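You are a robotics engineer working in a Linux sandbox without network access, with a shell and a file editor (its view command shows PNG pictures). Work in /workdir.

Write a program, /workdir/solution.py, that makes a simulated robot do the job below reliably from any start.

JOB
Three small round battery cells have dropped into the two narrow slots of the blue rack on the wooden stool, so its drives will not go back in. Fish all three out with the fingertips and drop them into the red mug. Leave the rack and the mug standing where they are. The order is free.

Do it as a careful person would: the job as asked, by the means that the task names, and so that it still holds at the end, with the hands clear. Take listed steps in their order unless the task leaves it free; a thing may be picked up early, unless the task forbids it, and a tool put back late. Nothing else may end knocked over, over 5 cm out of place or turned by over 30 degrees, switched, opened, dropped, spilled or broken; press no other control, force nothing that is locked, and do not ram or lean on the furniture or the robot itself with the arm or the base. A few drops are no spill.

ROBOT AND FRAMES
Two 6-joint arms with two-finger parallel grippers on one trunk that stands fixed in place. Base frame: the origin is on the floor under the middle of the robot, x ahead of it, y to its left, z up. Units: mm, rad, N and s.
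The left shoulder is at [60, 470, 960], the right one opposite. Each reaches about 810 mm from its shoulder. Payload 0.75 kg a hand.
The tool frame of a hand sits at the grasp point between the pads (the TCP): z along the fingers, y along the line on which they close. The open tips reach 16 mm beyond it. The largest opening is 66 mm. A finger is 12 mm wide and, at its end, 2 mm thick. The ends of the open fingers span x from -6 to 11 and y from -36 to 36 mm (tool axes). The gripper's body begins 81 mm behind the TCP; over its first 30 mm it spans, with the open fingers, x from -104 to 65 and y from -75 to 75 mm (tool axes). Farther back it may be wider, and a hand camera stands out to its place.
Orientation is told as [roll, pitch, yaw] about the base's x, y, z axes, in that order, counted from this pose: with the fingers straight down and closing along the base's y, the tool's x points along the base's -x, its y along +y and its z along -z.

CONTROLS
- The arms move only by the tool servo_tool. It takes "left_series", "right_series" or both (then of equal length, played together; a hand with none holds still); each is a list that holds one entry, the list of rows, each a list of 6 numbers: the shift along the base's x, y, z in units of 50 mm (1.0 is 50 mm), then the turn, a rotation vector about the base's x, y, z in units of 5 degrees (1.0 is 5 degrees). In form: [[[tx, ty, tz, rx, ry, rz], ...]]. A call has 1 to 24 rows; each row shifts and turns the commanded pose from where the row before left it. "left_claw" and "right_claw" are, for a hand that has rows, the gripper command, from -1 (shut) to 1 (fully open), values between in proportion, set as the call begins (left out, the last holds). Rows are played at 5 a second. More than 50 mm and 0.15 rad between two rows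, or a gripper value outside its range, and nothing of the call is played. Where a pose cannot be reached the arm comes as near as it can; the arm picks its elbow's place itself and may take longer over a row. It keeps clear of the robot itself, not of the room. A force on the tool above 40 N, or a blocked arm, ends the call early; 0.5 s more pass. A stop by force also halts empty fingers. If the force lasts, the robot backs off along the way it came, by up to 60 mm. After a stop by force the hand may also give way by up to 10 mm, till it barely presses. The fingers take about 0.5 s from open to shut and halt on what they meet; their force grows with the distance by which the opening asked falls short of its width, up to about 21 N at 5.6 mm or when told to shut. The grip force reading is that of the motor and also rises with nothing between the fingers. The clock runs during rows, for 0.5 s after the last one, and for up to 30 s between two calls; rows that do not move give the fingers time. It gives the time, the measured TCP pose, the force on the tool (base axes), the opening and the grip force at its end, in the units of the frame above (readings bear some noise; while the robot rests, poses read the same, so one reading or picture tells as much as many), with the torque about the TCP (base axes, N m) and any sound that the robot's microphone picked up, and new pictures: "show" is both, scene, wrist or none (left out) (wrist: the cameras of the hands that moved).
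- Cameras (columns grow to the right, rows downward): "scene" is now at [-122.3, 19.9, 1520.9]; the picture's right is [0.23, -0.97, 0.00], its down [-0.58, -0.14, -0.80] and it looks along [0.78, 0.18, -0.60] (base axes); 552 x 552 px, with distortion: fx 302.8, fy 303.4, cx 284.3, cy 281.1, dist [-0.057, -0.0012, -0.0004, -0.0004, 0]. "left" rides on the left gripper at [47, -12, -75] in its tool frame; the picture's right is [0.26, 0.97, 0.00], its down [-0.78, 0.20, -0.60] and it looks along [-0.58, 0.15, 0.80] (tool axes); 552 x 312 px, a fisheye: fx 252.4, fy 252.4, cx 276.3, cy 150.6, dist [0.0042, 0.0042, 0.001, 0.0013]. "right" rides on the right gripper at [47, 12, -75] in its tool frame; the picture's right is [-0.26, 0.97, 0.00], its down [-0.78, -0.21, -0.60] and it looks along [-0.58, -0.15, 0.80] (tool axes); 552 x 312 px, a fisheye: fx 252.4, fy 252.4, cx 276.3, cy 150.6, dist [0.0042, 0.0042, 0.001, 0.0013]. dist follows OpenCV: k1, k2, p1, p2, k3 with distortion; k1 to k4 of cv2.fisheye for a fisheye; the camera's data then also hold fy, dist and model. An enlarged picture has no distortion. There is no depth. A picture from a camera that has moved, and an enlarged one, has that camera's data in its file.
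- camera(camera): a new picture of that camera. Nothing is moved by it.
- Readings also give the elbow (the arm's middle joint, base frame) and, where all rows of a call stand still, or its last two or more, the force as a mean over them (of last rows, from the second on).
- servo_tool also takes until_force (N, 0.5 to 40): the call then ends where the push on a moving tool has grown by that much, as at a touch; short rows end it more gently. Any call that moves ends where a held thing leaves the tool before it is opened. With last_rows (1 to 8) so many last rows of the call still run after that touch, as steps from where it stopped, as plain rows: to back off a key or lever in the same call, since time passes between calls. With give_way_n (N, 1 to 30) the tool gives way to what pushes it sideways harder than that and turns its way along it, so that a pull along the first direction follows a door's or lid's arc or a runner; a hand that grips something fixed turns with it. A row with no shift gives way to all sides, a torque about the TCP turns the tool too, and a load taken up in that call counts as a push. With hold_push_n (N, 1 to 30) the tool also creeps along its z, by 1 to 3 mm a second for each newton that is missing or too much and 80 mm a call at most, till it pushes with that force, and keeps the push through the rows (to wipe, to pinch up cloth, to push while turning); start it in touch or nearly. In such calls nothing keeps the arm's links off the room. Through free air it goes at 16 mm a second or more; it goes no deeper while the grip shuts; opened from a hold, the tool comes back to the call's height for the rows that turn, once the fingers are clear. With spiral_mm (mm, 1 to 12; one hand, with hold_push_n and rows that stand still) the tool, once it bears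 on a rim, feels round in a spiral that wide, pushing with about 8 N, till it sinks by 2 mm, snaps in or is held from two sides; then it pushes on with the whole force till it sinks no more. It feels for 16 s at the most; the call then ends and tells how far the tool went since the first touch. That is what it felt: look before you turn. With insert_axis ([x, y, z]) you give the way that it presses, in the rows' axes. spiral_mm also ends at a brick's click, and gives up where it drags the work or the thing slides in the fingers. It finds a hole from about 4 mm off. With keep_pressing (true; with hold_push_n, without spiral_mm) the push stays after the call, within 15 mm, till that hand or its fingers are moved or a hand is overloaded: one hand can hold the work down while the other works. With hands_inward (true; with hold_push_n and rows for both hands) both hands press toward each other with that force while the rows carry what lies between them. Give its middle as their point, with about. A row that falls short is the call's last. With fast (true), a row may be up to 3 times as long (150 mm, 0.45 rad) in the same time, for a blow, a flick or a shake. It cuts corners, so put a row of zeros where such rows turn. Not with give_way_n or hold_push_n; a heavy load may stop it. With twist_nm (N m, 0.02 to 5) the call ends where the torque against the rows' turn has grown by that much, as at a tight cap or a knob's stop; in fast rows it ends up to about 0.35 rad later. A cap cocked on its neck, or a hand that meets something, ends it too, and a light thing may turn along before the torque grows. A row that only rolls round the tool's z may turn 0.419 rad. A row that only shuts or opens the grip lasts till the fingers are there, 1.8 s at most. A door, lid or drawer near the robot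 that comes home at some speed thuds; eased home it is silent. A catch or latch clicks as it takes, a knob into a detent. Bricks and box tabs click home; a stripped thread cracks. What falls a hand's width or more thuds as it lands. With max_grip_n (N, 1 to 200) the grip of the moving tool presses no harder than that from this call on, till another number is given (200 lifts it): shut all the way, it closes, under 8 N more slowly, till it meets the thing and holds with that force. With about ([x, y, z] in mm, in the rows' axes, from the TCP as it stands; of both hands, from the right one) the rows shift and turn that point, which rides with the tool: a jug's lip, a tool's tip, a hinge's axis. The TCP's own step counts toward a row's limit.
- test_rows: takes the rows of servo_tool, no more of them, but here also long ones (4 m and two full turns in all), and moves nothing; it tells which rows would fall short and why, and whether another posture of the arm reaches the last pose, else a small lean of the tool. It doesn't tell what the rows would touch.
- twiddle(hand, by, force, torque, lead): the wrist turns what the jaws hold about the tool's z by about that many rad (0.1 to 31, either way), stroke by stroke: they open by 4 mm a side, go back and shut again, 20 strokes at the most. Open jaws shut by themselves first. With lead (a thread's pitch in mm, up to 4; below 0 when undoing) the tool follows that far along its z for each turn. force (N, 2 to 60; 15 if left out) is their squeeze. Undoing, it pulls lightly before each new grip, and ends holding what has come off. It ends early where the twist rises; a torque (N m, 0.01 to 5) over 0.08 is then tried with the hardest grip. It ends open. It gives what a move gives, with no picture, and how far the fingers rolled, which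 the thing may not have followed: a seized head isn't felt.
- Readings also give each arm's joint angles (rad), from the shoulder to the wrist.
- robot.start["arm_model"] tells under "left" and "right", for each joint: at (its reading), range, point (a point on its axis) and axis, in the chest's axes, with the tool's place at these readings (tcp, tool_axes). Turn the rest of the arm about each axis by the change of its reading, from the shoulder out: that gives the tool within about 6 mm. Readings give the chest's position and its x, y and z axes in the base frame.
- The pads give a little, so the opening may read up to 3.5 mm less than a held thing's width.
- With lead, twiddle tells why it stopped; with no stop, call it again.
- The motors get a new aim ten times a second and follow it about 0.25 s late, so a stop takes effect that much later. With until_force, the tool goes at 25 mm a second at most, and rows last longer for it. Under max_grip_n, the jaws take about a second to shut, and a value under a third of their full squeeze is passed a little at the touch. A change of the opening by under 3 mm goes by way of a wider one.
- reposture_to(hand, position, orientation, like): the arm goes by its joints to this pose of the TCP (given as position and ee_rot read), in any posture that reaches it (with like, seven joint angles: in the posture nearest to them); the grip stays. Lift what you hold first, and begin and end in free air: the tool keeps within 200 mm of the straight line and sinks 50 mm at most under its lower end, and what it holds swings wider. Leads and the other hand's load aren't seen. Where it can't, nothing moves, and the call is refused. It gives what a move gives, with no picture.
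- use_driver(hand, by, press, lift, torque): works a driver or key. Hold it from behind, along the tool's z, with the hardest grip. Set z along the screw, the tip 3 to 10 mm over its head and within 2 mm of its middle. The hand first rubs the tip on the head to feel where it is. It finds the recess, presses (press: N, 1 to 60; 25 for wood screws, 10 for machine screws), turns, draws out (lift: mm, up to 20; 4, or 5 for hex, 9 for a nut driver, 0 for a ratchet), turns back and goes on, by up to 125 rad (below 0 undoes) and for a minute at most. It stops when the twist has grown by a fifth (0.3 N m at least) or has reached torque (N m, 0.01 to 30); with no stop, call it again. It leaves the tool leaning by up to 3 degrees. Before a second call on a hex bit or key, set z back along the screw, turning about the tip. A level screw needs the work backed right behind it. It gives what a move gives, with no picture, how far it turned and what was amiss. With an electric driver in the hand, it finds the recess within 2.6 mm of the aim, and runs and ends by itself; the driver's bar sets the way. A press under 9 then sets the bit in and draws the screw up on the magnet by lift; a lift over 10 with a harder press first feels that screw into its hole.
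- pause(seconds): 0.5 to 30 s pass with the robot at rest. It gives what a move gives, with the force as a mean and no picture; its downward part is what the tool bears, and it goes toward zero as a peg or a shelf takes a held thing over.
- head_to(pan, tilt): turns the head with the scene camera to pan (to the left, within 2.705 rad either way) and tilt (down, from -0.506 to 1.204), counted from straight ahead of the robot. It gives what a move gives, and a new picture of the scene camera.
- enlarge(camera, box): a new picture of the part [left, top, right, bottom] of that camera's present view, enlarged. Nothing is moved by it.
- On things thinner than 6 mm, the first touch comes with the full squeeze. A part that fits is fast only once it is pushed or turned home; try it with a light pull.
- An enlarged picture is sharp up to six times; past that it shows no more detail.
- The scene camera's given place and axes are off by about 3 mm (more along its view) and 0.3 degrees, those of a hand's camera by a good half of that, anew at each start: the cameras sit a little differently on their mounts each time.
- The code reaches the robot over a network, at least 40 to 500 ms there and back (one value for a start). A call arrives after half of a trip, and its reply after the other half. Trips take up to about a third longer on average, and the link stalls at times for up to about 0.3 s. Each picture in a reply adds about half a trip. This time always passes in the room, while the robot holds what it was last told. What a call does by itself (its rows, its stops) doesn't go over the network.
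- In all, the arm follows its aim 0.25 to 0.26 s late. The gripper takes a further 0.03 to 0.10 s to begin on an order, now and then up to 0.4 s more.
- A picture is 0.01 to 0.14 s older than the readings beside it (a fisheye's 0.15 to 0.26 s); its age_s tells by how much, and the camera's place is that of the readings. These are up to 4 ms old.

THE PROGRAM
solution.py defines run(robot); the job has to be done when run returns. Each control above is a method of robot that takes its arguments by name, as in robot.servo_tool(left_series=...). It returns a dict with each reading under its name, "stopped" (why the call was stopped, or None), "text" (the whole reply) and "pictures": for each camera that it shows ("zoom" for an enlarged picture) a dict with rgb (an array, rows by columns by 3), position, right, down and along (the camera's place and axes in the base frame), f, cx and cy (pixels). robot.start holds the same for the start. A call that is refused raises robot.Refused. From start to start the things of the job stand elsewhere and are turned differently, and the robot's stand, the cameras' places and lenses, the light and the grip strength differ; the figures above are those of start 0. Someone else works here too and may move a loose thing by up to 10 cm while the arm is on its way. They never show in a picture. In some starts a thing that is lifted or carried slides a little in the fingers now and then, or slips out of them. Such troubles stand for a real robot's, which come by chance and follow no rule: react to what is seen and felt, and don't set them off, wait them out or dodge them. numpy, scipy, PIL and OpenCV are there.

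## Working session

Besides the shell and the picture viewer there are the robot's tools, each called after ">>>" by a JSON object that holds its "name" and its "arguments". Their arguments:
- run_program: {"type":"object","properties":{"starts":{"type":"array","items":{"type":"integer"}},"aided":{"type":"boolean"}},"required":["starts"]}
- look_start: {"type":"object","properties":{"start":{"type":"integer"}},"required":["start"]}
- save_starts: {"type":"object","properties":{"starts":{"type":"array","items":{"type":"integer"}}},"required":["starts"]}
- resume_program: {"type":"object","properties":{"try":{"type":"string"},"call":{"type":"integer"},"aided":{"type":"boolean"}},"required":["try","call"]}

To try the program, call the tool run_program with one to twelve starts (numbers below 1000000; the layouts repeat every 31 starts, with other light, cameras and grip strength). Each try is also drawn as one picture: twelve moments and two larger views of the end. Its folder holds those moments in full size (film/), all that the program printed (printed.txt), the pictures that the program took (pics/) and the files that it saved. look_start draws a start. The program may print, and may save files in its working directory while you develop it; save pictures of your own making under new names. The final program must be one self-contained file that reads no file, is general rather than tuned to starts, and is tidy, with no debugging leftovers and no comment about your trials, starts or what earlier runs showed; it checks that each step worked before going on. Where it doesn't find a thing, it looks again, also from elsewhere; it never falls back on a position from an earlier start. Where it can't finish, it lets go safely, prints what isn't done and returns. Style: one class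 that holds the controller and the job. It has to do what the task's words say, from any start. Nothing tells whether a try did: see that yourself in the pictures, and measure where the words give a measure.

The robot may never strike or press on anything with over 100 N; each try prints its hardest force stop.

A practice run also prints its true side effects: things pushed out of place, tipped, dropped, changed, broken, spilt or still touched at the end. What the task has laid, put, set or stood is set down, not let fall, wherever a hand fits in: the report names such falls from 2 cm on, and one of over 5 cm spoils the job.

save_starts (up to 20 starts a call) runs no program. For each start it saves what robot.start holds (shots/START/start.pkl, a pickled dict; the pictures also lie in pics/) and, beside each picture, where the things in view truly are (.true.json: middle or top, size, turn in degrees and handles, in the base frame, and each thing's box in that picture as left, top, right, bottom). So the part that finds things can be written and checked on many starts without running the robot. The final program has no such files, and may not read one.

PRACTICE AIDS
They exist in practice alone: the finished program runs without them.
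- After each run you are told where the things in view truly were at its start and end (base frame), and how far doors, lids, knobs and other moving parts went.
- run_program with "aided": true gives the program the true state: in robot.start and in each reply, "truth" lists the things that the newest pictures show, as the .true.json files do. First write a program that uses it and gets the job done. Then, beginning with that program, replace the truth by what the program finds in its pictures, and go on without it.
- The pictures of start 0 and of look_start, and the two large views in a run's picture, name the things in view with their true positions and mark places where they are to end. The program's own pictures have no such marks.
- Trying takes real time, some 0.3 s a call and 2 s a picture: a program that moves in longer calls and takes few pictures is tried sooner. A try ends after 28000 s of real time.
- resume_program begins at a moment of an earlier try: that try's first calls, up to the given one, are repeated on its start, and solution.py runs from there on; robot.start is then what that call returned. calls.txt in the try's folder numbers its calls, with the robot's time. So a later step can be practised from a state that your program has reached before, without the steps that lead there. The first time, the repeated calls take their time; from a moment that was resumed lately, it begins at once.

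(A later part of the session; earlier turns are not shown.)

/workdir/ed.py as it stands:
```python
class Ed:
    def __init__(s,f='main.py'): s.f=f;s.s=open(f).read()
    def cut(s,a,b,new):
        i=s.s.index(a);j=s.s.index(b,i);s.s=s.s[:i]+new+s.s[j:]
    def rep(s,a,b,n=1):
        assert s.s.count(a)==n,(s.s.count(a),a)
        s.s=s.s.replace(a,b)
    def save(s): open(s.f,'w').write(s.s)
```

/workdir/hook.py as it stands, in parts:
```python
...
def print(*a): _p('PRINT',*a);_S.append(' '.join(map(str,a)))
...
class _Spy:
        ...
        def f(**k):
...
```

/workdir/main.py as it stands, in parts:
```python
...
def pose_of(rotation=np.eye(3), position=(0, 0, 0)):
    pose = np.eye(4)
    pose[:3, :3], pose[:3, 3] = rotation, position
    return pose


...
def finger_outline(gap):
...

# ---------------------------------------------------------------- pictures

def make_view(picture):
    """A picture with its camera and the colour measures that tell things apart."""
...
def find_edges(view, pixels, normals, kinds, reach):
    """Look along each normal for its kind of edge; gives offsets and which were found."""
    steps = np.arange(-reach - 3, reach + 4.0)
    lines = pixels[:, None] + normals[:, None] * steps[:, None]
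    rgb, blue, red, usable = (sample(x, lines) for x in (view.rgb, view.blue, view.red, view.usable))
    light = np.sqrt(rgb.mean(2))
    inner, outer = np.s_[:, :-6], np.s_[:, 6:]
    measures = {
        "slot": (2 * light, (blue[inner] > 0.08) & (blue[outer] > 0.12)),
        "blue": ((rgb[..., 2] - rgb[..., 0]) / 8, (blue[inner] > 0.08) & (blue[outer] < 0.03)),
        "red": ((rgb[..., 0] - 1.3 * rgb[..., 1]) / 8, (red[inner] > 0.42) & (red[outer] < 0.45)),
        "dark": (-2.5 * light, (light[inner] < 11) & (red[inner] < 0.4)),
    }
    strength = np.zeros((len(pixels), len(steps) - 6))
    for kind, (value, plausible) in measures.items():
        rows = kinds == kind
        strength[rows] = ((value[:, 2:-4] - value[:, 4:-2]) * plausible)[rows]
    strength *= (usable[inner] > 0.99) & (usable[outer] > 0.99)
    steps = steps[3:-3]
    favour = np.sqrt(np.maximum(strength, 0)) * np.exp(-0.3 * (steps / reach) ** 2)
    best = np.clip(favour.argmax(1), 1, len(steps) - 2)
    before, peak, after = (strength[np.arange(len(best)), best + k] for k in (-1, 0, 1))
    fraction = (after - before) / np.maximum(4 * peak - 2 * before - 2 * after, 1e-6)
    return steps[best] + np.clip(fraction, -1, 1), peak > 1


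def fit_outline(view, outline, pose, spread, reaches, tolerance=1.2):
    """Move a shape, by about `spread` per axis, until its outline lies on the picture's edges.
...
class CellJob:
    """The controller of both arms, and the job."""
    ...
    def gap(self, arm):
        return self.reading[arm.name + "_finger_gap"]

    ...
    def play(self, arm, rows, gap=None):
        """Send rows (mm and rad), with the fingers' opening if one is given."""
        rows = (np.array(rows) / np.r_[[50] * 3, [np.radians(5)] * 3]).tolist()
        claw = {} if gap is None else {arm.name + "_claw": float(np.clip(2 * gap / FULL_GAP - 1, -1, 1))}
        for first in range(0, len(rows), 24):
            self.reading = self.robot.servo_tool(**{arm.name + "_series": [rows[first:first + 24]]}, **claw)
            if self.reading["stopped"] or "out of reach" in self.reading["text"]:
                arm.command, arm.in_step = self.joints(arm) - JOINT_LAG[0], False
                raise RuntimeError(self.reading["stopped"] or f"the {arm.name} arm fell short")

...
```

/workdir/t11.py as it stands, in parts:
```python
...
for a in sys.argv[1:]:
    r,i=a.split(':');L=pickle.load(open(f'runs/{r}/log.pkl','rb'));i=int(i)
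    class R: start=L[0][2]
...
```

View /tmp/r.png

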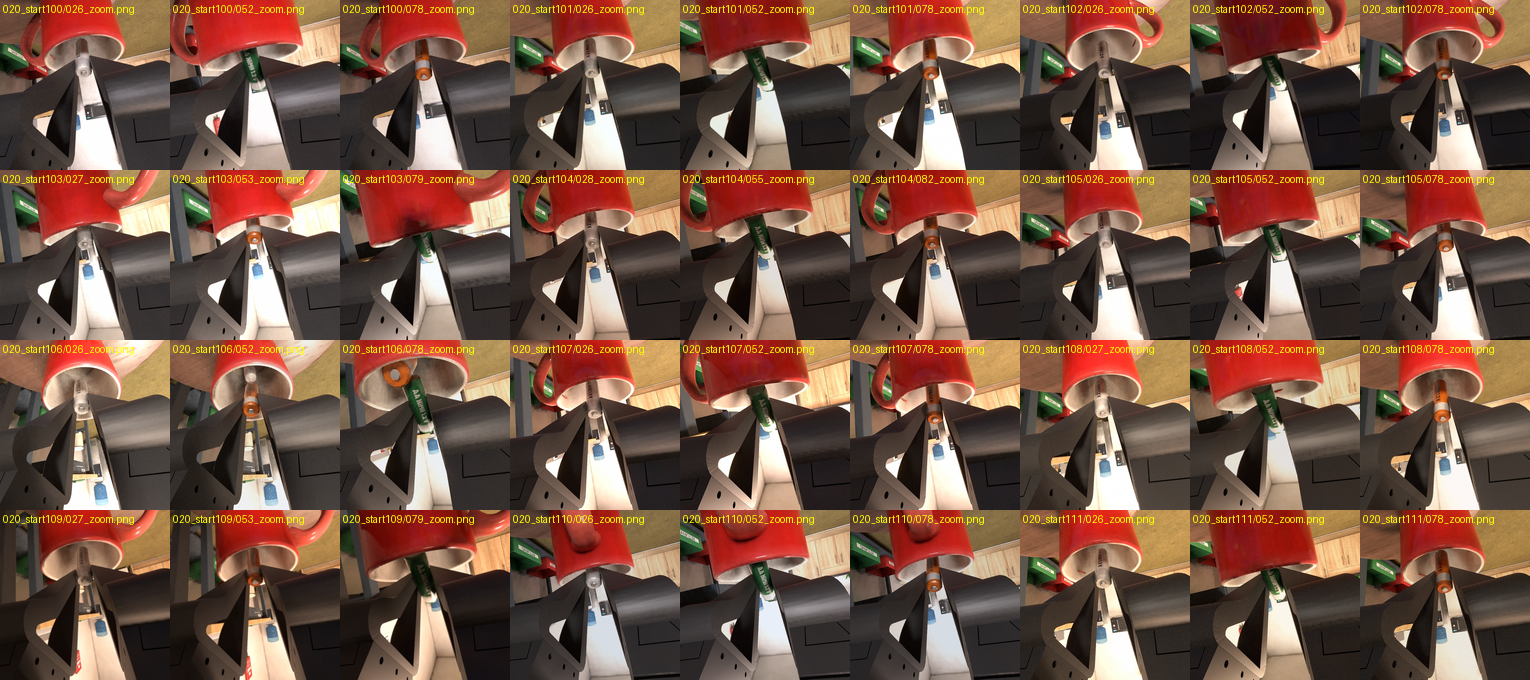

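View /tmp/a.png

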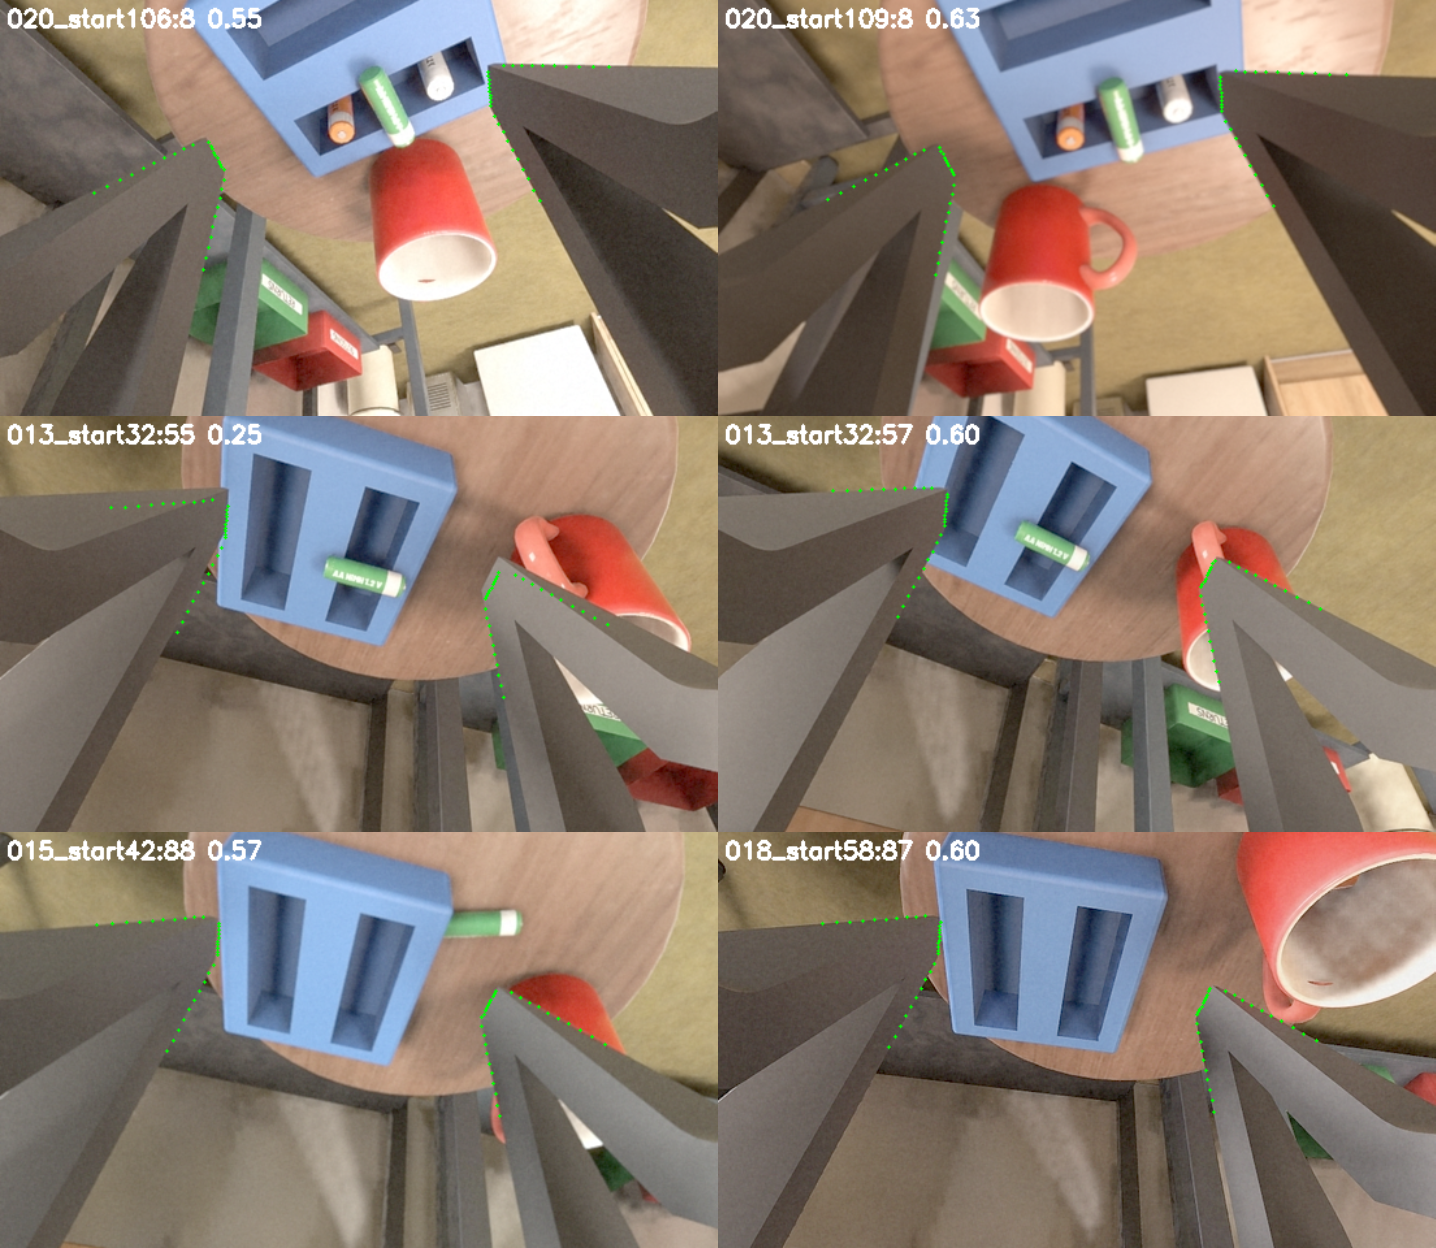

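```bash
cd /workdir && cat > t12.py <<'E'
import pickle,sys,glob,re,os
src=open('main.py').read();exec(src)
np.set_printoptions(precision=2,suppress=True)
if not os.path.exists('/tmp/cal.pkl'):
    D=[]
    for d in sorted(glob.glob('runs/01[3-9]*')+glob.glob('runs/02*')):
        L=pickle.load(open(d+'/log.pkl','rb'))
        class R: start=L[0][2]
        j=CellJob(R());cnt={}
        for i,(n,k,o) in enumerate(L):
            if n=='enlarge' and k['camera']!='scene' and L[i-1][0]=='servo_tool' and L[i-1][2][k['camera']+'_finger_gap']>64:
                c=k['camera'];cnt[c]=cnt.get(c,0)+1
                if cnt[c]<=2: D.append((d[5:]+c,i,o['pictures']['zoom'],[x for x in j.arms if x.name==c][0].mount,L[i-1][2][c+'_finger_gap']))
    pickle.dump(D,open('/tmp/cal.pkl','wb'))
D=pickle.load(open('/tmp/cal.pkl','rb'));print(len(D))
res={}
for name,k,reach in (('old',0,(18,12,8,4,3)),('k.5',.5,(18,12,8,4,3)),('k1',1,(18,12,8,4,3)),('k1 wide',1,(26,18,12,8,4,3)),('k2 wide',2,(26,18,12,8,4,3))):
    exec(src.replace('"dark": (-2.5 * light,',f'"dark": (-2.5 * (light + {k} * np.ptp(np.sqrt(rgb), axis=2)),'))
    A=[]
    for n,i,pic,m,g in D:
        v=make_view(pic);v.pose=m;ol=finger_outline(g)
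        s,sh,_=fit_outline(v,lambda e:ol,np.eye(4),[3,3,3,0,0,0],reach);A.append([sh,*s[:3,3]])
    A=res[name]=np.array(A);left=np.array(['left' in x[0] for x in D])
    print(name,'right',np.percentile(A[~left,0],[0,2,10,50]),'left',np.percentile(A[left,0],[0,10,50]),'sd',A[:,1:].std(0),'max',np.abs(A[:,1:]).max(0),'vs old',np.percentile(np.abs(A-res['old'])[:,1:].max(1),[50,95,100]))
E
python3 t12.py
```

```text
158
old right [0.37 0.67 0.73 0.88] left [0.25 0.6  0.74] sd [1.47 1.05 1.94] max [5.92 2.5  5.49] vs old [0. 0. 0.]
k.5 right [0.28 0.37 0.73 0.88] left [0.53 0.62 0.82] sd [1.43 1.08 2.  ] max [5.92 2.52 5.53] vs old [0.04 0.47 3.32]
k1 right [0.28 0.33 0.72 0.87] left [0.47 0.62 0.85] sd [1.41 1.1  2.12] max [5.93 2.76 6.91] vs old [0.08 2.62 6.8 ]
k1 wide right [0.53 0.65 0.73 0.87] left [0.47 0.57 0.84] sd [1.53 1.08 2.1 ] max [5.93 2.49 6.93] vs old [0.07 1.01 6.81]
k2 wide right [0.5  0.6  0.71 0.83] left [0.47 0.62 0.85] sd [1.54 1.07 2.23] max [5.92 2.48 6.94] vs old [0.14 1.86 6.83]
```

```bash
cd /workdir && cat > t13.py <<'E'
import pickle,sys,glob,re,os,time
src=open('main.py').read();exec(src)
np.set_printoptions(precision=2,suppress=True)
D=pickle.load(open('/tmp/cal.pkl','rb'))
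for k in (0,.3,.6):
  exec(src.replace('"dark": (-2.5 * light,',f'"dark": (-2.5 * (light + {k} * np.ptp(np.sqrt(rgb), axis=2)),'))
  for starts in ([(0,0,0)],list(product((-3,3),(0,),(-3,3)))+[(0,0,0)]):
    A=[];t=time.time()
    for n,i,pic,m,g in D:
        v=make_view(pic);v.pose=m;ol=finger_outline(g)
        s,sh,_=max((fit_outline(v,lambda e:ol,pose_of(position=p),[3,3,3,0,0,0],(18,12,8,4,3)) for p in starts),key=lambda f:f[2]);A.append([sh,*s[:3,3]])
    A=np.array(A);left=np.array(['left' in x[0] for x in D])
    P=[(np.abs(A[a,1:]-A[b,1:]).max(),D[a][0]) for a in range(len(D)) for b in range(a) if D[a][0][4:]==D[b][0][4:] and min(A[a,0],A[b,0])>=.55]
    print(k,len(starts),'right',np.percentile(A[~left,0],[0,2,10,50]),'left',np.percentile(A[left,0],[0,10,50]),'pairs',np.percentile([p[0] for p in P],[50,90,98,100]),max(P)[1],'%.2f'%((time.time()-t)/len(D)))
E
python3 t13.py
```

```text
0 1 right [0.37 0.67 0.73 0.88] left [0.25 0.6  0.74] pairs [0.06 0.37 1.54 1.69] 019_start60right 0.03
0 5 right [0.63 0.7  0.73 0.88] left [0.53 0.6  0.76] pairs [0.06 0.36 1.45 1.65] 019_start60right 0.06
0.3 1 right [0.28 0.58 0.73 0.88] left [0.53 0.59 0.82] pairs [0.05 0.37 1.41 1.66] 019_start60right 0.03
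0.3 5 right [0.68 0.7  0.74 0.88] left [0.57 0.64 0.82] pairs [0.05 0.34 1.41 1.69] 019_start60right 0.06
0.6 1 right [0.28 0.37 0.72 0.88] left [0.42 0.62 0.82] pairs [0.05 1.16 2.3  3.21] 019_start64right 0.03
0.6 5 right [0.65 0.7  0.74 0.88] left [0.62 0.64 0.83] pairs [0.06 0.53 1.87 2.15] 019_start56left 0.06
```

```bash
cd /workdir && cmp main.py main_v10.py && python3 - <<'E'
from ed import Ed
e=Ed()
e.rep('''    light = np.sqrt(rgb.mean(2))
''','''    light, colour = np.sqrt(rgb.mean(2)), np.ptp(np.sqrt(rgb), axis=2)
''')
e.rep('"dark": (-2.5 * light,','"dark": (-2.5 * light - colour,')
e.rep('''        seen, share, _ = fit_outline(view, lambda eye: outline, tool, [3, 3, 3, 0, 0, 0], (18, 12, 8, 4, 3))
''','''        guesses = [tool] + [tool @ pose_of(position=(x, 0, z)) for x, z in product((-3, 3), repeat=2)]
        fits = [fit_outline(view, lambda eye: outline, guess, [3, 3, 3, 0, 0, 0], (18, 12, 8, 4, 3))
                for guess in guesses]
        seen, share, _ = max(fits, key=lambda fit: fit[2])
''')
e.save()
E
rm -rf /tmp/d/013* /tmp/cal.pkl; python3 -m pyflakes main.py 2>&1 | head; wc -l main.py; sed -n '/def next_grasp/,$p' main.py
```

```text
python3.13: No module named pyflakes
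1081 main.py
    def next_grasp(self):
        """Look for the cells that are not yet in the mug; gives the best grasp of one, or None."""
        for index, arm in enumerate(self.arms):
            views = [self.survey(), self.look_over_rack(arm)]
            self.mark_foreign(views[0])
            self.mark_foreign(views[1], with_seat=False)
            self.cells = self.find_cells(views)
            self.delivered = min(self.delivered, CELL_COUNT - len(self.cells))
            best = self.best_grasp(self.arms[index:])
            if best and best.arm is arm:
                return best
            self.park(arm)
            if self.delivered == CELL_COUNT:
                break
        return None

    # ------------------------------------------------------------------- job

    def holding(self, arm):
        return arm.held is not None and -7 < self.gap(arm) - arm.width < 4

    def let_go(self, arm):
        self.grip(arm, max(arm.width, self.gap(arm)) + 8)
        arm.held = None

    def pinch(self, grasp):
        """Close in on a cell by looks of the hand's camera, and shut the fingers on it."""
        arm, cell, goal = grasp.arm, grasp.cell, grasp.pose
        fingers = goal[:3, 2]
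        top = max(cell_points(cell.centre, cell.axis)[:, 2].max(), self.rack[2, 3] + RACK_TOP - 5)
        free = (top + 7 - to_world(goal, TIP)[2]) / -fingers[2]
        self.move(arm, [shifted(goal, -(free + 45) * fingers), shifted(goal, -(free + 15) * fingers)], 120, grasp.gap)
        on_seat = cell.level == 0
        for back in (free, free / 3, 0):
            view = self.hand_zoom(arm)
            if not on_seat and not self.locate_hand(arm, view):
                raise RuntimeError("the rack is not where it was seen")
            self.mark_foreign(view, with_seat=on_seat)
            step = 1.5 if on_seat else 0.3
            seen = self.refine_cell([view], cell.level, cell.state, (step, step, 0, 0))
            if seen.share < 0.4:
                raise RuntimeError("the cell is not where it was seen")
            if on_seat:                     # too little of the rack shows, so the cell is the guide
                goal, cell = shifted(goal, seen.centre - cell.centre), seen
            tolerance = (4, np.clip(grasp.room, 1.5, 2.5), 6 if back else 3.5)
            self.settle(arm, shifted(goal, -back * fingers), tolerance, 40)
        arm.held, arm.width = held_points(self.pose(arm), cell), grasp.width
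        arm.taken_at = np.linalg.inv(self.rack) @ self.pose(arm)
        self.grip(arm, 0)
        if not self.holding(arm):
            self.let_go(arm)
            raise RuntimeError("the fingers did not close on the cell")
        self.cells = [other for other in self.cells if other is not grasp.cell]

    def raised(self, arm, pose, level):
        """The pose, raised until the fingers and the held cell hang that high above the seat."""
        points = np.vstack([arm.held, finger_points(arm.width, -1), finger_points(arm.width, 1)])
        return shifted(pose, max(self.rack[2, 3] + level - to_world(pose, points)[:, 2].min(), 0) * UP)

    def carry_over(self, arm, goal):
        """Take the held cell to above a pose, higher than the mug all the way."""
        start = self.pose(arm)
        step = step_between(start, goal)
        self.move(arm, [self.raised(arm, nudged(start, step * share), CARRY_HEIGHT) for share in (0.33, 0.67, 1)], 150)

    def lift(self, arm):
        pose = self.pose(arm)
        self.move(arm, [self.raised(arm, shifted(pose, 15 * UP), RACK_TOP + 6)], 70)
        self.move(arm, [self.raised(arm, pose, CARRY_HEIGHT)], 120)
        if not self.holding(arm):
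            raise RuntimeError("the cell slipped out while it was lifted")
        view = self.seat_zoom()
        if not self.rack_in_place(view):
            raise RuntimeError("the rack is not seen in its place")
        mug = self.find_mug(view)
        if mug is not None and np.linalg.norm(mug[:3, 3] - self.mug[:3, 3]) > 8:
            raise RuntimeError("the mug is not seen in its place")
        self.locate_hand(arm, self.hand_zoom(arm))

    def put_back(self, arm):
        """Set the held cell down where it was taken."""
        pose = self.rack @ arm.taken_at
        self.carry_over(arm, pose)
        self.move(arm, [self.raised(arm, pose, RACK_TOP + 15)], 120)
        self.move(arm, [pose], 40)
        self.let_go(arm)

    def deliver(self, arm, mug_confirmed):
        """Take the held cell to the mug, aim by the hand's camera and let go inside the mouth."""
        release = self.plan_release(arm, arm.held, arm.width)
        if release is None:
            self.put_back(arm)
            raise RuntimeError(f"the mug is out of the {arm.name} arm's reach")
        self.carry_over(arm, release.pose)
        self.move(arm, [release.pose], 70)
        view = self.hand_zoom(arm)
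        seen, share, count = fit_outline(view, mug_outline, self.mug, [10, 10, 6, 0, 0, 0], (40, 25, 14, 8, 5), 2.5)
        if share > 0.5 and count >= 10:
            release.pose = shifted(release.pose, (seen[:3, 3] - self.mug[:3, 3]) * [1, 1, 0])
        elif not mug_confirmed:
            raise RuntimeError("the mug is not where it was seen")
        if np.linalg.norm((self.pose(arm) - release.pose)[:2, 3]) > max(release.room - 3, 4):
            self.settle(arm, release.pose, (5, 4, 5), 60)
        if not self.holding(arm):
            raise RuntimeError("the cell slipped out on the way to the mug")
        self.let_go(arm)
        self.delivered += 1

    def move_one_cell(self):
        """Bring one more cell to the mug; True if there is none left that can be taken."""
        for arm in self.arms:
            self.park(arm)
        for arm in filter(self.holding, self.arms):
            before = self.mug[:3, 3]
            self.survey()
            self.look_over_rack(arm)
            self.deliver(arm, mug_confirmed=np.linalg.norm(self.mug[:3, 3] - before) < 3)
            return False
        grasp = self.next_grasp()
        if grasp is None:
            return True
        self.pinch(grasp)
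        self.lift(grasp.arm)
        self.deliver(grasp.arm, mug_confirmed=False)
        return False

    def clear_hands(self):
        for arm in self.arms:
            if self.holding(arm):
                self.put_back(arm)
            self.park(arm)
        return True

    def repeat(self, step, most):
        """Run a step until it reports that it is through, but no more than so many times."""
        for _ in range(most):
            try:
                if step():
                    return
            except (RuntimeError, self.robot.Refused) as trouble:
                print(f"Setback: {trouble}.")

    def run(self):
        self.repeat(self.move_one_cell, MOST_ROUNDS)
        self.repeat(self.clear_hands, 3)
        if self.delivered < CELL_COUNT:
            print(f"Not done: only {self.delivered} of {CELL_COUNT} cells are known to be in the mug.")


def run(robot):
    CellJob(robot).run()
```

```bash
cd /workdir && wc -l main.py && sed -n 1,420p main.py
```

```text
1081 main.py
"""Fish three cells out of the blue rack and drop them into the red mug.

The rack's outline is fitted in every picture and serves as the ruler: it tells
where the cells and the mug are, and where the hand truly is. Units are mm, rad
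and s; a pose is a 4 x 4 matrix in the base frame.
"""
from copy import copy
from itertools import cycle, islice, product
from types import SimpleNamespace

import cv2
import numpy as np
from scipy.optimize import lsq_linear
from scipy.spatial.transform import Rotation

# The rack's frame lies in the middle of its underside, x along the slots.
RACK_HALF = np.array([67.5, 62.5, 22.5])
RACK_TOP = 45.0
RACK_ROUNDING = 4.2
SLOT_HALF = np.array([53.35, 15.35])
SLOT_Y = 30.0
SLOT_FLOOR = 6.0
MUG_RADIUS = 39.0
MUG_HEIGHT = 95.0
MUG_WALL = 4.0
CELL_RADIUS = 7.0
CELL_LENGTH = 49.0
CELL_HALF = CELL_LENGTH / 2
CELL_COUNT = 3
SLIDE = 12.0                        # how far a held cell may have slid down unnoticed
CARRY_HEIGHT = MUG_HEIGHT + 18
MOST_ROUNDS = 12

FULL_GAP = 66.0
TIP = np.array([1.9, 0.0, 16.0])    # midway between the fingertips, tool frame
JOINTS = [0, 1, 3, 4, 5, 6]         # the six that move, of the seven readings
# Friction leaves a joint this far off its command after it rose / after it fell.
JOINT_LAG = np.array([[-2, 8, 2, 0, 0, 0], [2, 52, 12, 0, 4, 0]]) * 1e-3
LEAST_ELBOW = 0.70                  # any straighter, and friction reads as a collision
LEAST_WRIST = 0.08                  # keeps the wrist off its singular posture
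UP = np.array([0.0, 0.0, 1.0])


# ---------------------------------------------------------------- geometry

def unit(v):
    return v / (np.linalg.norm(v, axis=-1, keepdims=True) + 1e-12)


def pose_of(rotation=np.eye(3), position=(0, 0, 0)):
    pose = np.eye(4)
    pose[:3, :3], pose[:3, 3] = rotation, position
    return pose


def turn(vector):
    return cv2.Rodrigues(np.asarray(vector, float))[0]


def shifted(pose, by):
    return pose_of(pose[:3, :3], pose[:3, 3] + by)


def nudged(pose, step):
    """The pose shifted by step[:3] and turned by step[3:] about its origin."""
    return pose_of(turn(step[3:]) @ pose[:3, :3], pose[:3, 3] + step[:3])


def step_between(start, goal):
    rotation = Rotation.from_matrix(goal[:3, :3] @ start[:3, :3].T)
    return np.r_[goal[:3, 3] - start[:3, 3], rotation.as_rotvec()]


def to_world(pose, points):
    return points @ pose[:3, :3].T + pose[:3, 3]


def to_local(pose, points):
    return (points - pose[:3, 3]) @ pose[:3, :3]


def heading(azimuth):
    return np.stack([np.cos(azimuth), np.sin(azimuth), np.zeros_like(azimuth)], -1)


def leaning(azimuth, lean):
    """Tool axes with the fingers leaning from straight down toward an azimuth."""
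    return turn(UP * azimuth) @ turn([0, np.pi - lean, 0])


def tips_at(rotation, point):
    return pose_of(rotation, point - rotation @ TIP)


def box_distance(excess):
    """Signed distance of points that exceed a box's half sizes by so much."""
    return np.linalg.norm(np.maximum(excess, 0), axis=-1) + np.minimum(excess.max(-1), 0)


# ------------------------------------------------------------------ shapes

def rack_distance(points):
    """Signed distance from the rack, in its frame."""
    x, y, z = np.moveaxis(points, -1, 0)
    block = box_distance(np.abs(points - UP * RACK_HALF) - RACK_HALF)
    to_wall = np.minimum(SLOT_HALF[0] - np.abs(x), SLOT_HALF[1] - np.abs(np.abs(y) - SLOT_Y))
    in_slot = np.minimum(np.hypot(to_wall, np.maximum(z - RACK_TOP, 0)), z - SLOT_FLOOR)
    return np.where(to_wall > 0, in_slot, np.maximum(block, to_wall))


def handle_points():
    angle = np.linspace(-1.4, 1.4, 11)
    return np.c_[43 + 29 * np.cos(angle), 0 * angle, 52 + 28 * np.sin(angle)]


def mug_distance(points):
    """Signed distance from the mug's wall and handle, in its frame (x to the handle)."""
    x, y, z = np.moveaxis(points, -1, 0)
    across = np.abs(np.hypot(x, y) - MUG_RADIUS + MUG_WALL / 2) - MUG_WALL / 2
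    wall = box_distance(np.stack([across, z - MUG_HEIGHT], -1))
    ring = np.maximum(np.hypot(x - 43, z - 52) - 34, MUG_RADIUS - x)
    return np.minimum(wall, box_distance(np.stack([ring, np.abs(y) - 8], -1)))


def cell_distance(cell, points):
    offset = points - cell.centre
    along = offset @ cell.axis
    across = np.linalg.norm(offset - along[..., None] * cell.axis, axis=-1)
    return box_distance(np.stack([across - CELL_RADIUS, np.abs(along) - CELL_HALF], -1))


def cell_points(centre, axis):
    """Points on the side of a cell."""
    first = unit(np.cross(axis, [0.3, 0.9, 0.1]))
    ring = heading(np.arange(8) * np.pi / 4)[:, :2] @ [first, np.cross(axis, first)]
    spine = centre + np.outer(np.linspace(-CELL_HALF, CELL_HALF, 5), axis)
    return (spine[:, None] + CELL_RADIUS * ring).reshape(-1, 3)


def held_points(pose, cell):
    """The room, in the tool frame, that a cell pinched at this pose may come to take up."""
    points = cell_points(cell.centre, cell.axis)
    places = to_local(pose, np.array([points, points - SLIDE * cell.axis[2] * cell.axis]))
    places[..., 1] -= places[..., 1].mean(1, keepdims=True)
    return places.reshape(-1, 3)


def finger_point(gap, side, back, across, outward):
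    """A point of a wedge-shaped finger; across (x) and outward (y) run from 0 to 1."""
    x = -3.0 - 0.345 * back + across * (9.8 + 0.545 * back)
    y = gap / 2 + 0.095 * back + outward * (2.0 + 0.345 * back)
    return np.array([x, side * y, TIP[2] - back])


def finger_points(gap, side):
    stations = product((0, 3, 6, 10, 14, 19, 25, 32, 42, 55), (0, 0.5, 1), (0, 1))
    wedge = [finger_point(gap, side, *station) for station in stations]
    root = [[x, side * (gap / 2 + y), -52] for x in (-29, 31) for y in (7, 18, 29)]
    return np.vstack([wedge, root])


def hand_points(gap):
    """Points on both fingers, their rail, the camera and the bracket opposite it."""
    rail = list(product((-25, 25), np.linspace(-75, 75, 7), (-74,)))
    camera = list(product((47, 68), (-21, 0, 21), (-75, -98)))
    bracket = list(product((-104, -65), (-25, 0, 25), (-81, -111)))
    return np.vstack([finger_points(gap, -1), finger_points(gap, 1), rail, camera, bracket])


# An outline lists (point, tangent, outward normal, kind of edge) as seen from eye.

def rack_outline(eye):
    axes, outline = np.eye(3), []
    for y, sign, (a, count) in product((-SLOT_Y, SLOT_Y), (-1, 1), ((0, 16), (1, 8))):
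        middle = np.array([0, y, RACK_TOP]) + sign * SLOT_HALF[1 - a] * axes[1 - a]
        for t in np.linspace(3 - SLOT_HALF[a], SLOT_HALF[a] - 3, count):
            outline.append((middle + t * axes[a], axes[a], -sign * axes[1 - a], "slot"))
    core = np.diag(RACK_HALF - RACK_ROUNDING)
    for a, first, second in product(range(3), (-1, 1), (-1, 1)):
        b, c = (a + 1) % 3, (a + 2) % 3
        middle = UP * RACK_HALF + first * core[b] + second * core[c]
        normal = unit(np.cross(axes[a], middle - eye))
        normal *= np.sign(normal[b] * first)
        if normal[c] * second > 0:
            for t in np.linspace(-0.9, 0.9, 14 if a < 2 else 5):
                outline.append((middle + t * core[a] + RACK_ROUNDING * normal, axes[a], normal, "blue"))
    return outline


def mug_outline(eye):
    facing = np.arctan2(eye[1], eye[0])
    spread = np.arccos(min(MUG_RADIUS / np.hypot(eye[0], eye[1]), 0.95))
    outline = []
    for out, z in product(heading(facing + np.array([-spread, spread])), np.linspace(14, 88, 14)):
        outline.append((MUG_RADIUS * out + z * UP, UP, out, "red"))
    for out in heading(facing + spread * np.linspace(-0.85, 0.85, 20)):
        rim = (MUG_RADIUS - 1.5) * out + (MUG_HEIGHT - 0.5) * UP
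        outline.append((rim, np.cross(UP, out), UP, "red"))
    return outline


def finger_outline(gap):
    outline = []
    for side in (-1, 1):
        inward = np.array([0.0, -side, 0.0])
        edges = (((0, 0.1, 0), (0, 0.9, 0), inward), ((2, 0, 0), (25, 0, 0), inward),
                 ((2, 1, 1), (25, 1, 1), np.array([1.0, 0.0, 0.0])))
        for first, last, normal in edges:
            start, end = finger_point(gap, side, *first), finger_point(gap, side, *last)
            outline += [(p, unit(end - start), normal, "dark") for p in np.linspace(start, end, 10)]
    return outline


# ---------------------------------------------------------------- pictures

def make_view(picture):
    """A picture with its camera and the colour measures that tell things apart."""
    rgb = cv2.GaussianBlur(picture["rgb"].astype(np.float32), (0, 0), 1.0)
    r, g, b = cv2.split(rgb)
    axes = np.c_[picture["right"], picture["down"], picture["along"]]
    return SimpleNamespace(
        pose=pose_of(Rotation.from_matrix(axes).as_matrix(), picture["position"]),
        f=picture["f"], centre=np.array([picture["cx"], picture["cy"]]), rgb=rgb,
        blue=(b - np.maximum(r, g)) / (rgb.max(2) + 10),
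        red=(r - np.maximum(g, b)) / (rgb.max(2) + 10),
        usable=np.ones(r.shape, np.float32))


def project(view, points):
    local = to_local(view.pose, points)
    return view.f * local[..., :2] / np.maximum(local[..., 2:], 1.0) + view.centre


def rays_through(view, pixels):
    plane = (pixels - view.centre) / view.f
    return unit(plane @ view.pose[:3, :2].T + view.pose[:3, 2])


def sample(image, pixels):
    """Bilinear values at a 2-D array of pixels; zero outside the picture."""
    parts = np.array_split(pixels.astype(np.float32), 1 + len(pixels) // 30000)
    return np.concatenate([cv2.remap(image, part, None, cv2.INTER_LINEAR) for part in parts])


def hull_mask(view, points, margin):
    hull = cv2.convexHull(np.clip(project(view, points), -9000, 9000).astype(np.int32))
    mask = cv2.fillConvexPoly(np.zeros(view.usable.shape, np.uint8), hull, 1)
    return cv2.polylines(mask, [hull], True, 1, 2 * margin) > 0


def without_cells(view, cells):
    """A copy of a view in which the pixels of these cells are left out."""
    rest = copy(view)
    for cell in cells:
        rest.usable = rest.usable * ~hull_mask(view, cell_points(cell.centre, cell.axis), 3)
    return rest


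def find_edges(view, pixels, normals, kinds, reach):
    """Look along each normal for its kind of edge; gives offsets and which were found."""
    steps = np.arange(-reach - 3, reach + 4.0)
    lines = pixels[:, None] + normals[:, None] * steps[:, None]
    rgb, blue, red, usable = (sample(x, lines) for x in (view.rgb, view.blue, view.red, view.usable))
    light, colour = np.sqrt(rgb.mean(2)), np.ptp(np.sqrt(rgb), axis=2)
    inner, outer = np.s_[:, :-6], np.s_[:, 6:]
    measures = {
        "slot": (2 * light, (blue[inner] > 0.08) & (blue[outer] > 0.12)),
        "blue": ((rgb[..., 2] - rgb[..., 0]) / 8, (blue[inner] > 0.08) & (blue[outer] < 0.03)),
        "red": ((rgb[..., 0] - 1.3 * rgb[..., 1]) / 8, (red[inner] > 0.42) & (red[outer] < 0.45)),
        "dark": (-2.5 * light - colour, (light[inner] < 11) & (red[inner] < 0.4)),
    }
    strength = np.zeros((len(pixels), len(steps) - 6))
    for kind, (value, plausible) in measures.items():
        rows = kinds == kind
        strength[rows] = ((value[:, 2:-4] - value[:, 4:-2]) * plausible)[rows]
    strength *= (usable[inner] > 0.99) & (usable[outer] > 0.99)
    steps = steps[3:-3]
    favour = np.sqrt(np.maximum(strength, 0)) * np.exp(-0.3 * (steps / reach) ** 2)
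    best = np.clip(favour.argmax(1), 1, len(steps) - 2)
    before, peak, after = (strength[np.arange(len(best)), best + k] for k in (-1, 0, 1))
    fraction = (after - before) / np.maximum(4 * peak - 2 * before - 2 * after, 1e-6)
    return steps[best] + np.clip(fraction, -1, 1), peak > 1


def fit_outline(view, outline, pose, spread, reaches, tolerance=1.2):
    """Move a shape, by about `spread` per axis, until its outline lies on the picture's edges.

    Gives the pose, the share of the visible outline that fits and that count of points.
    """
    spread, change = np.asarray(spread, float), np.zeros(6)
    for reach in reaches:
        now = nudged(pose, change * spread)
        points, tangents, outward, kinds = map(np.array, zip(*outline(to_local(now, view.pose[:3, 3]))))
        pixels = project(view, to_world(now, points))
        along = project(view, to_world(now, points + tangents)) - pixels
        away = project(view, to_world(now, points + outward)) - pixels
        normals = unit(along[:, ::-1] * [1, -1])
        normals *= np.sign((away * normals).sum(1))[:, None]
        offsets, found = find_edges(view, pixels, normals, kinds, reach)

        def misses(at):
            moved = project(view, to_world(nudged(pose, at * spread), points)) - pixels
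            return ((moved * normals).sum(1) - offsets)[found]

        scale = reach / 6
        for _ in range(6):
            miss = misses(change)
            slope = np.array([misses(change + 1e-3 * e) - miss for e in np.eye(6)]) * 1e3
            weighted = slope / (scale ** 2 + miss ** 2)
            change = change - np.linalg.solve(weighted @ slope.T + np.eye(6), weighted @ miss + change)
    count = int((np.abs(misses(change)) < tolerance).sum())
    visible = (sample(view.usable, pixels[None]) > 0.99).sum()
    return nudged(pose, change * spread), count / max(visible, 1), count


def cast_on_rack(eye, rays):
    """For rays in the rack's frame: how far they go, and masks for top, slot and side."""
    rays = np.where(np.abs(rays) < 1e-9, -1e-9, rays)
    low, high = ((UP * RACK_HALF + sign * RACK_HALF - eye) / rays for sign in (-1, 1))
    entry = np.minimum(low, high).max(-1)
    hit = (entry > 0) & (entry < np.maximum(low, high).min(-1))
    x, y, z = np.moveaxis(eye + entry[..., None] * rays, -1, 0)
    flat = RACK_HALF - RACK_ROUNDING / 2
    top = hit & (z > RACK_TOP - 0.01) & (np.abs(x) < flat[0]) & (np.abs(y) < flat[1])
    slot = top & (np.abs(x) < SLOT_HALF[0]) & (np.abs(np.abs(y) - SLOT_Y) < SLOT_HALF[1])
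    far_walls = np.stack([np.sign(rays[..., 0]) * SLOT_HALF[0],
                          np.sign(rays[..., 1]) * SLOT_HALF[1] + np.sign(y) * SLOT_Y,
                          np.full(x.shape, SLOT_FLOOR)], -1)
    depth = np.where(hit, entry, eye[2] / np.maximum(-rays[..., 2], 1e-3))
    depth = np.where(slot, ((far_walls - eye) / rays).min(-1), depth)
    return depth.astype(np.float32), top & ~slot, slot, hit & ~top


def cell_support(view, centres, axes, rows):
    """For trial cells: the area (mm2) that looks like a cell less what does not, and the area seen."""
    toward = unit(view.pose[:3, 3] - centres)
    cosine = (toward * axes).sum(1, keepdims=True)
    across = unit(np.cross(axes, toward))
    basis = np.stack([axes * np.where(cosine < 0, -1, 1), across, np.cross(across, axes)], 1)
    columns = rows // 2
    u, v = (x.ravel() for x in np.meshgrid((2 * np.arange(rows) + 1) / rows - 1,
                                           (2 * np.arange(columns) + 1) / columns - 1))
    side = np.c_[u * CELL_HALF, v * CELL_RADIUS, np.sqrt(1 - v * v) * CELL_RADIUS]
    index = np.arange(len(side) // 4)
    disc = heading(2.4 * index)[:, :2] * np.sqrt((index + 0.5) / len(index))[:, None]
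    cap = np.c_[np.full(len(index), CELL_HALF), CELL_RADIUS * disc]
    areas = np.hstack([
        np.sqrt(np.maximum(1 - cosine ** 2, 0)) * np.full(len(side), 4 * CELL_HALF * CELL_RADIUS / len(side)),
        np.abs(cosine) * np.full(len(cap), np.pi * CELL_RADIUS ** 2 / len(cap))])
    points = centres[:, None] + np.vstack([side, cap]) @ basis
    pixels = project(view, points)
    ahead = sample(view.depth, pixels) - np.linalg.norm(points - view.pose[:3, 3], axis=-1)
    support = areas * np.clip(1 + ahead / 2, 0, 1) * sample(view.foreign, pixels)
    return support.sum(1), np.abs(support).sum(1)


def resting_cells(level, states):
    """Centres and axes of cells whose lowest point is at level; a state is x, y, tilt, azimuth."""
    x, y, tilt, azimuth = states.T
    z = level + CELL_HALF * np.abs(np.cos(tilt)) + CELL_RADIUS * np.abs(np.sin(tilt))
    return np.c_[x, y, z], heading(azimuth) * np.sin(tilt)[:, None] + np.outer(np.cos(tilt), UP)


class CellJob:
    """The controller of both arms, and the job."""

    def __init__(self, robot):
        self.robot = robot
        self.reading = robot.start
        self.scene = robot.start["pictures"]["scene"]
        self.arms = [self.make_arm(name) for name in ("right", "left")]
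        self.gazes = cycle([robot.start["head pan, tilt"], (0, 0.85), (-0.5, 0.7), (0.5, 0.7), (0, 0.45)])
        self.rack = self.mug = self.seat = None
        self.cells = []
        self.delivered = 0

    # ------------------------------------------------------------ kinematics

    def make_arm(self, name):
        model = self.reading["arm_model"][name]
        chest = pose_of(np.transpose(self.reading["chest axes"]), self.reading["chest position"])
        tool_axes = Rotation.from_matrix(chest[:3, :3] @ np.transpose(model["tool_axes"])).as_matrix()
        limits = np.array(model["range"])[JOINTS].T + [[0.015], [-0.015]]
        limits[0, [2, 4]] = LEAST_ELBOW, LEAST_WRIST
        arm = SimpleNamespace(
            name=name, zero=np.array(model["at"])[JOINTS], limits=limits,
            pivots=to_world(chest, np.array(model["point"])[JOINTS]),
            axes=unit(np.array(model["axis"])[JOINTS] @ chest[:3, :3].T),
            tool=pose_of(tool_axes, to_world(chest, np.array(model["tcp"]))),
            command=None, in_step=True, parked=False, calibrated=False, held=None, width=None, taken_at=None)
        self.forget_bias(arm)
        camera = make_view(self.reading["pictures"][name]).pose
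        arm.mount = np.linalg.inv(arm.tool) @ camera
        return arm

    @staticmethod
    def forget_bias(arm):
        """The bias is how the true arm differs from the read one: six joint offsets and a shift."""
        arm.bias, arm.doubt = np.zeros(9), np.diag([0.015, 0.02, 0.03, 0.04, 0.04, 0.03, 4, 4, 4]) ** 2

    @staticmethod
    def forward(arm, joints):
        """The tool's pose and its Jacobian at these joint angles."""
        link, axes, pivots = np.eye(4), [], []
        for axis, pivot, angle in zip(arm.axes, arm.pivots, joints - arm.zero):
            axes.append(link[:3, :3] @ axis)
            pivots.append(to_world(link, pivot))
            rotation = turn(axis * angle)
            link = link @ pose_of(rotation, pivot - rotation @ pivot)
        pose = link @ arm.tool
        return pose, np.hstack([np.cross(axes, pose[:3, 3] - pivots), axes]).T

    def joints(self, arm):
        """The joint readings, sharpened by the finer reading of the tool's position."""
        joints = np.array(self.reading[arm.name + "_joint angles"])[JOINTS]
        pose, jacobian = self.forward(arm, joints)
        return joints + np.linalg.pinv(jacobian[:3]) @ (self.reading[arm.name + "_position"] - pose[:3, 3])

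    def pose(self, arm):
        """Where the tool truly is, as far as the pictures have told."""
```

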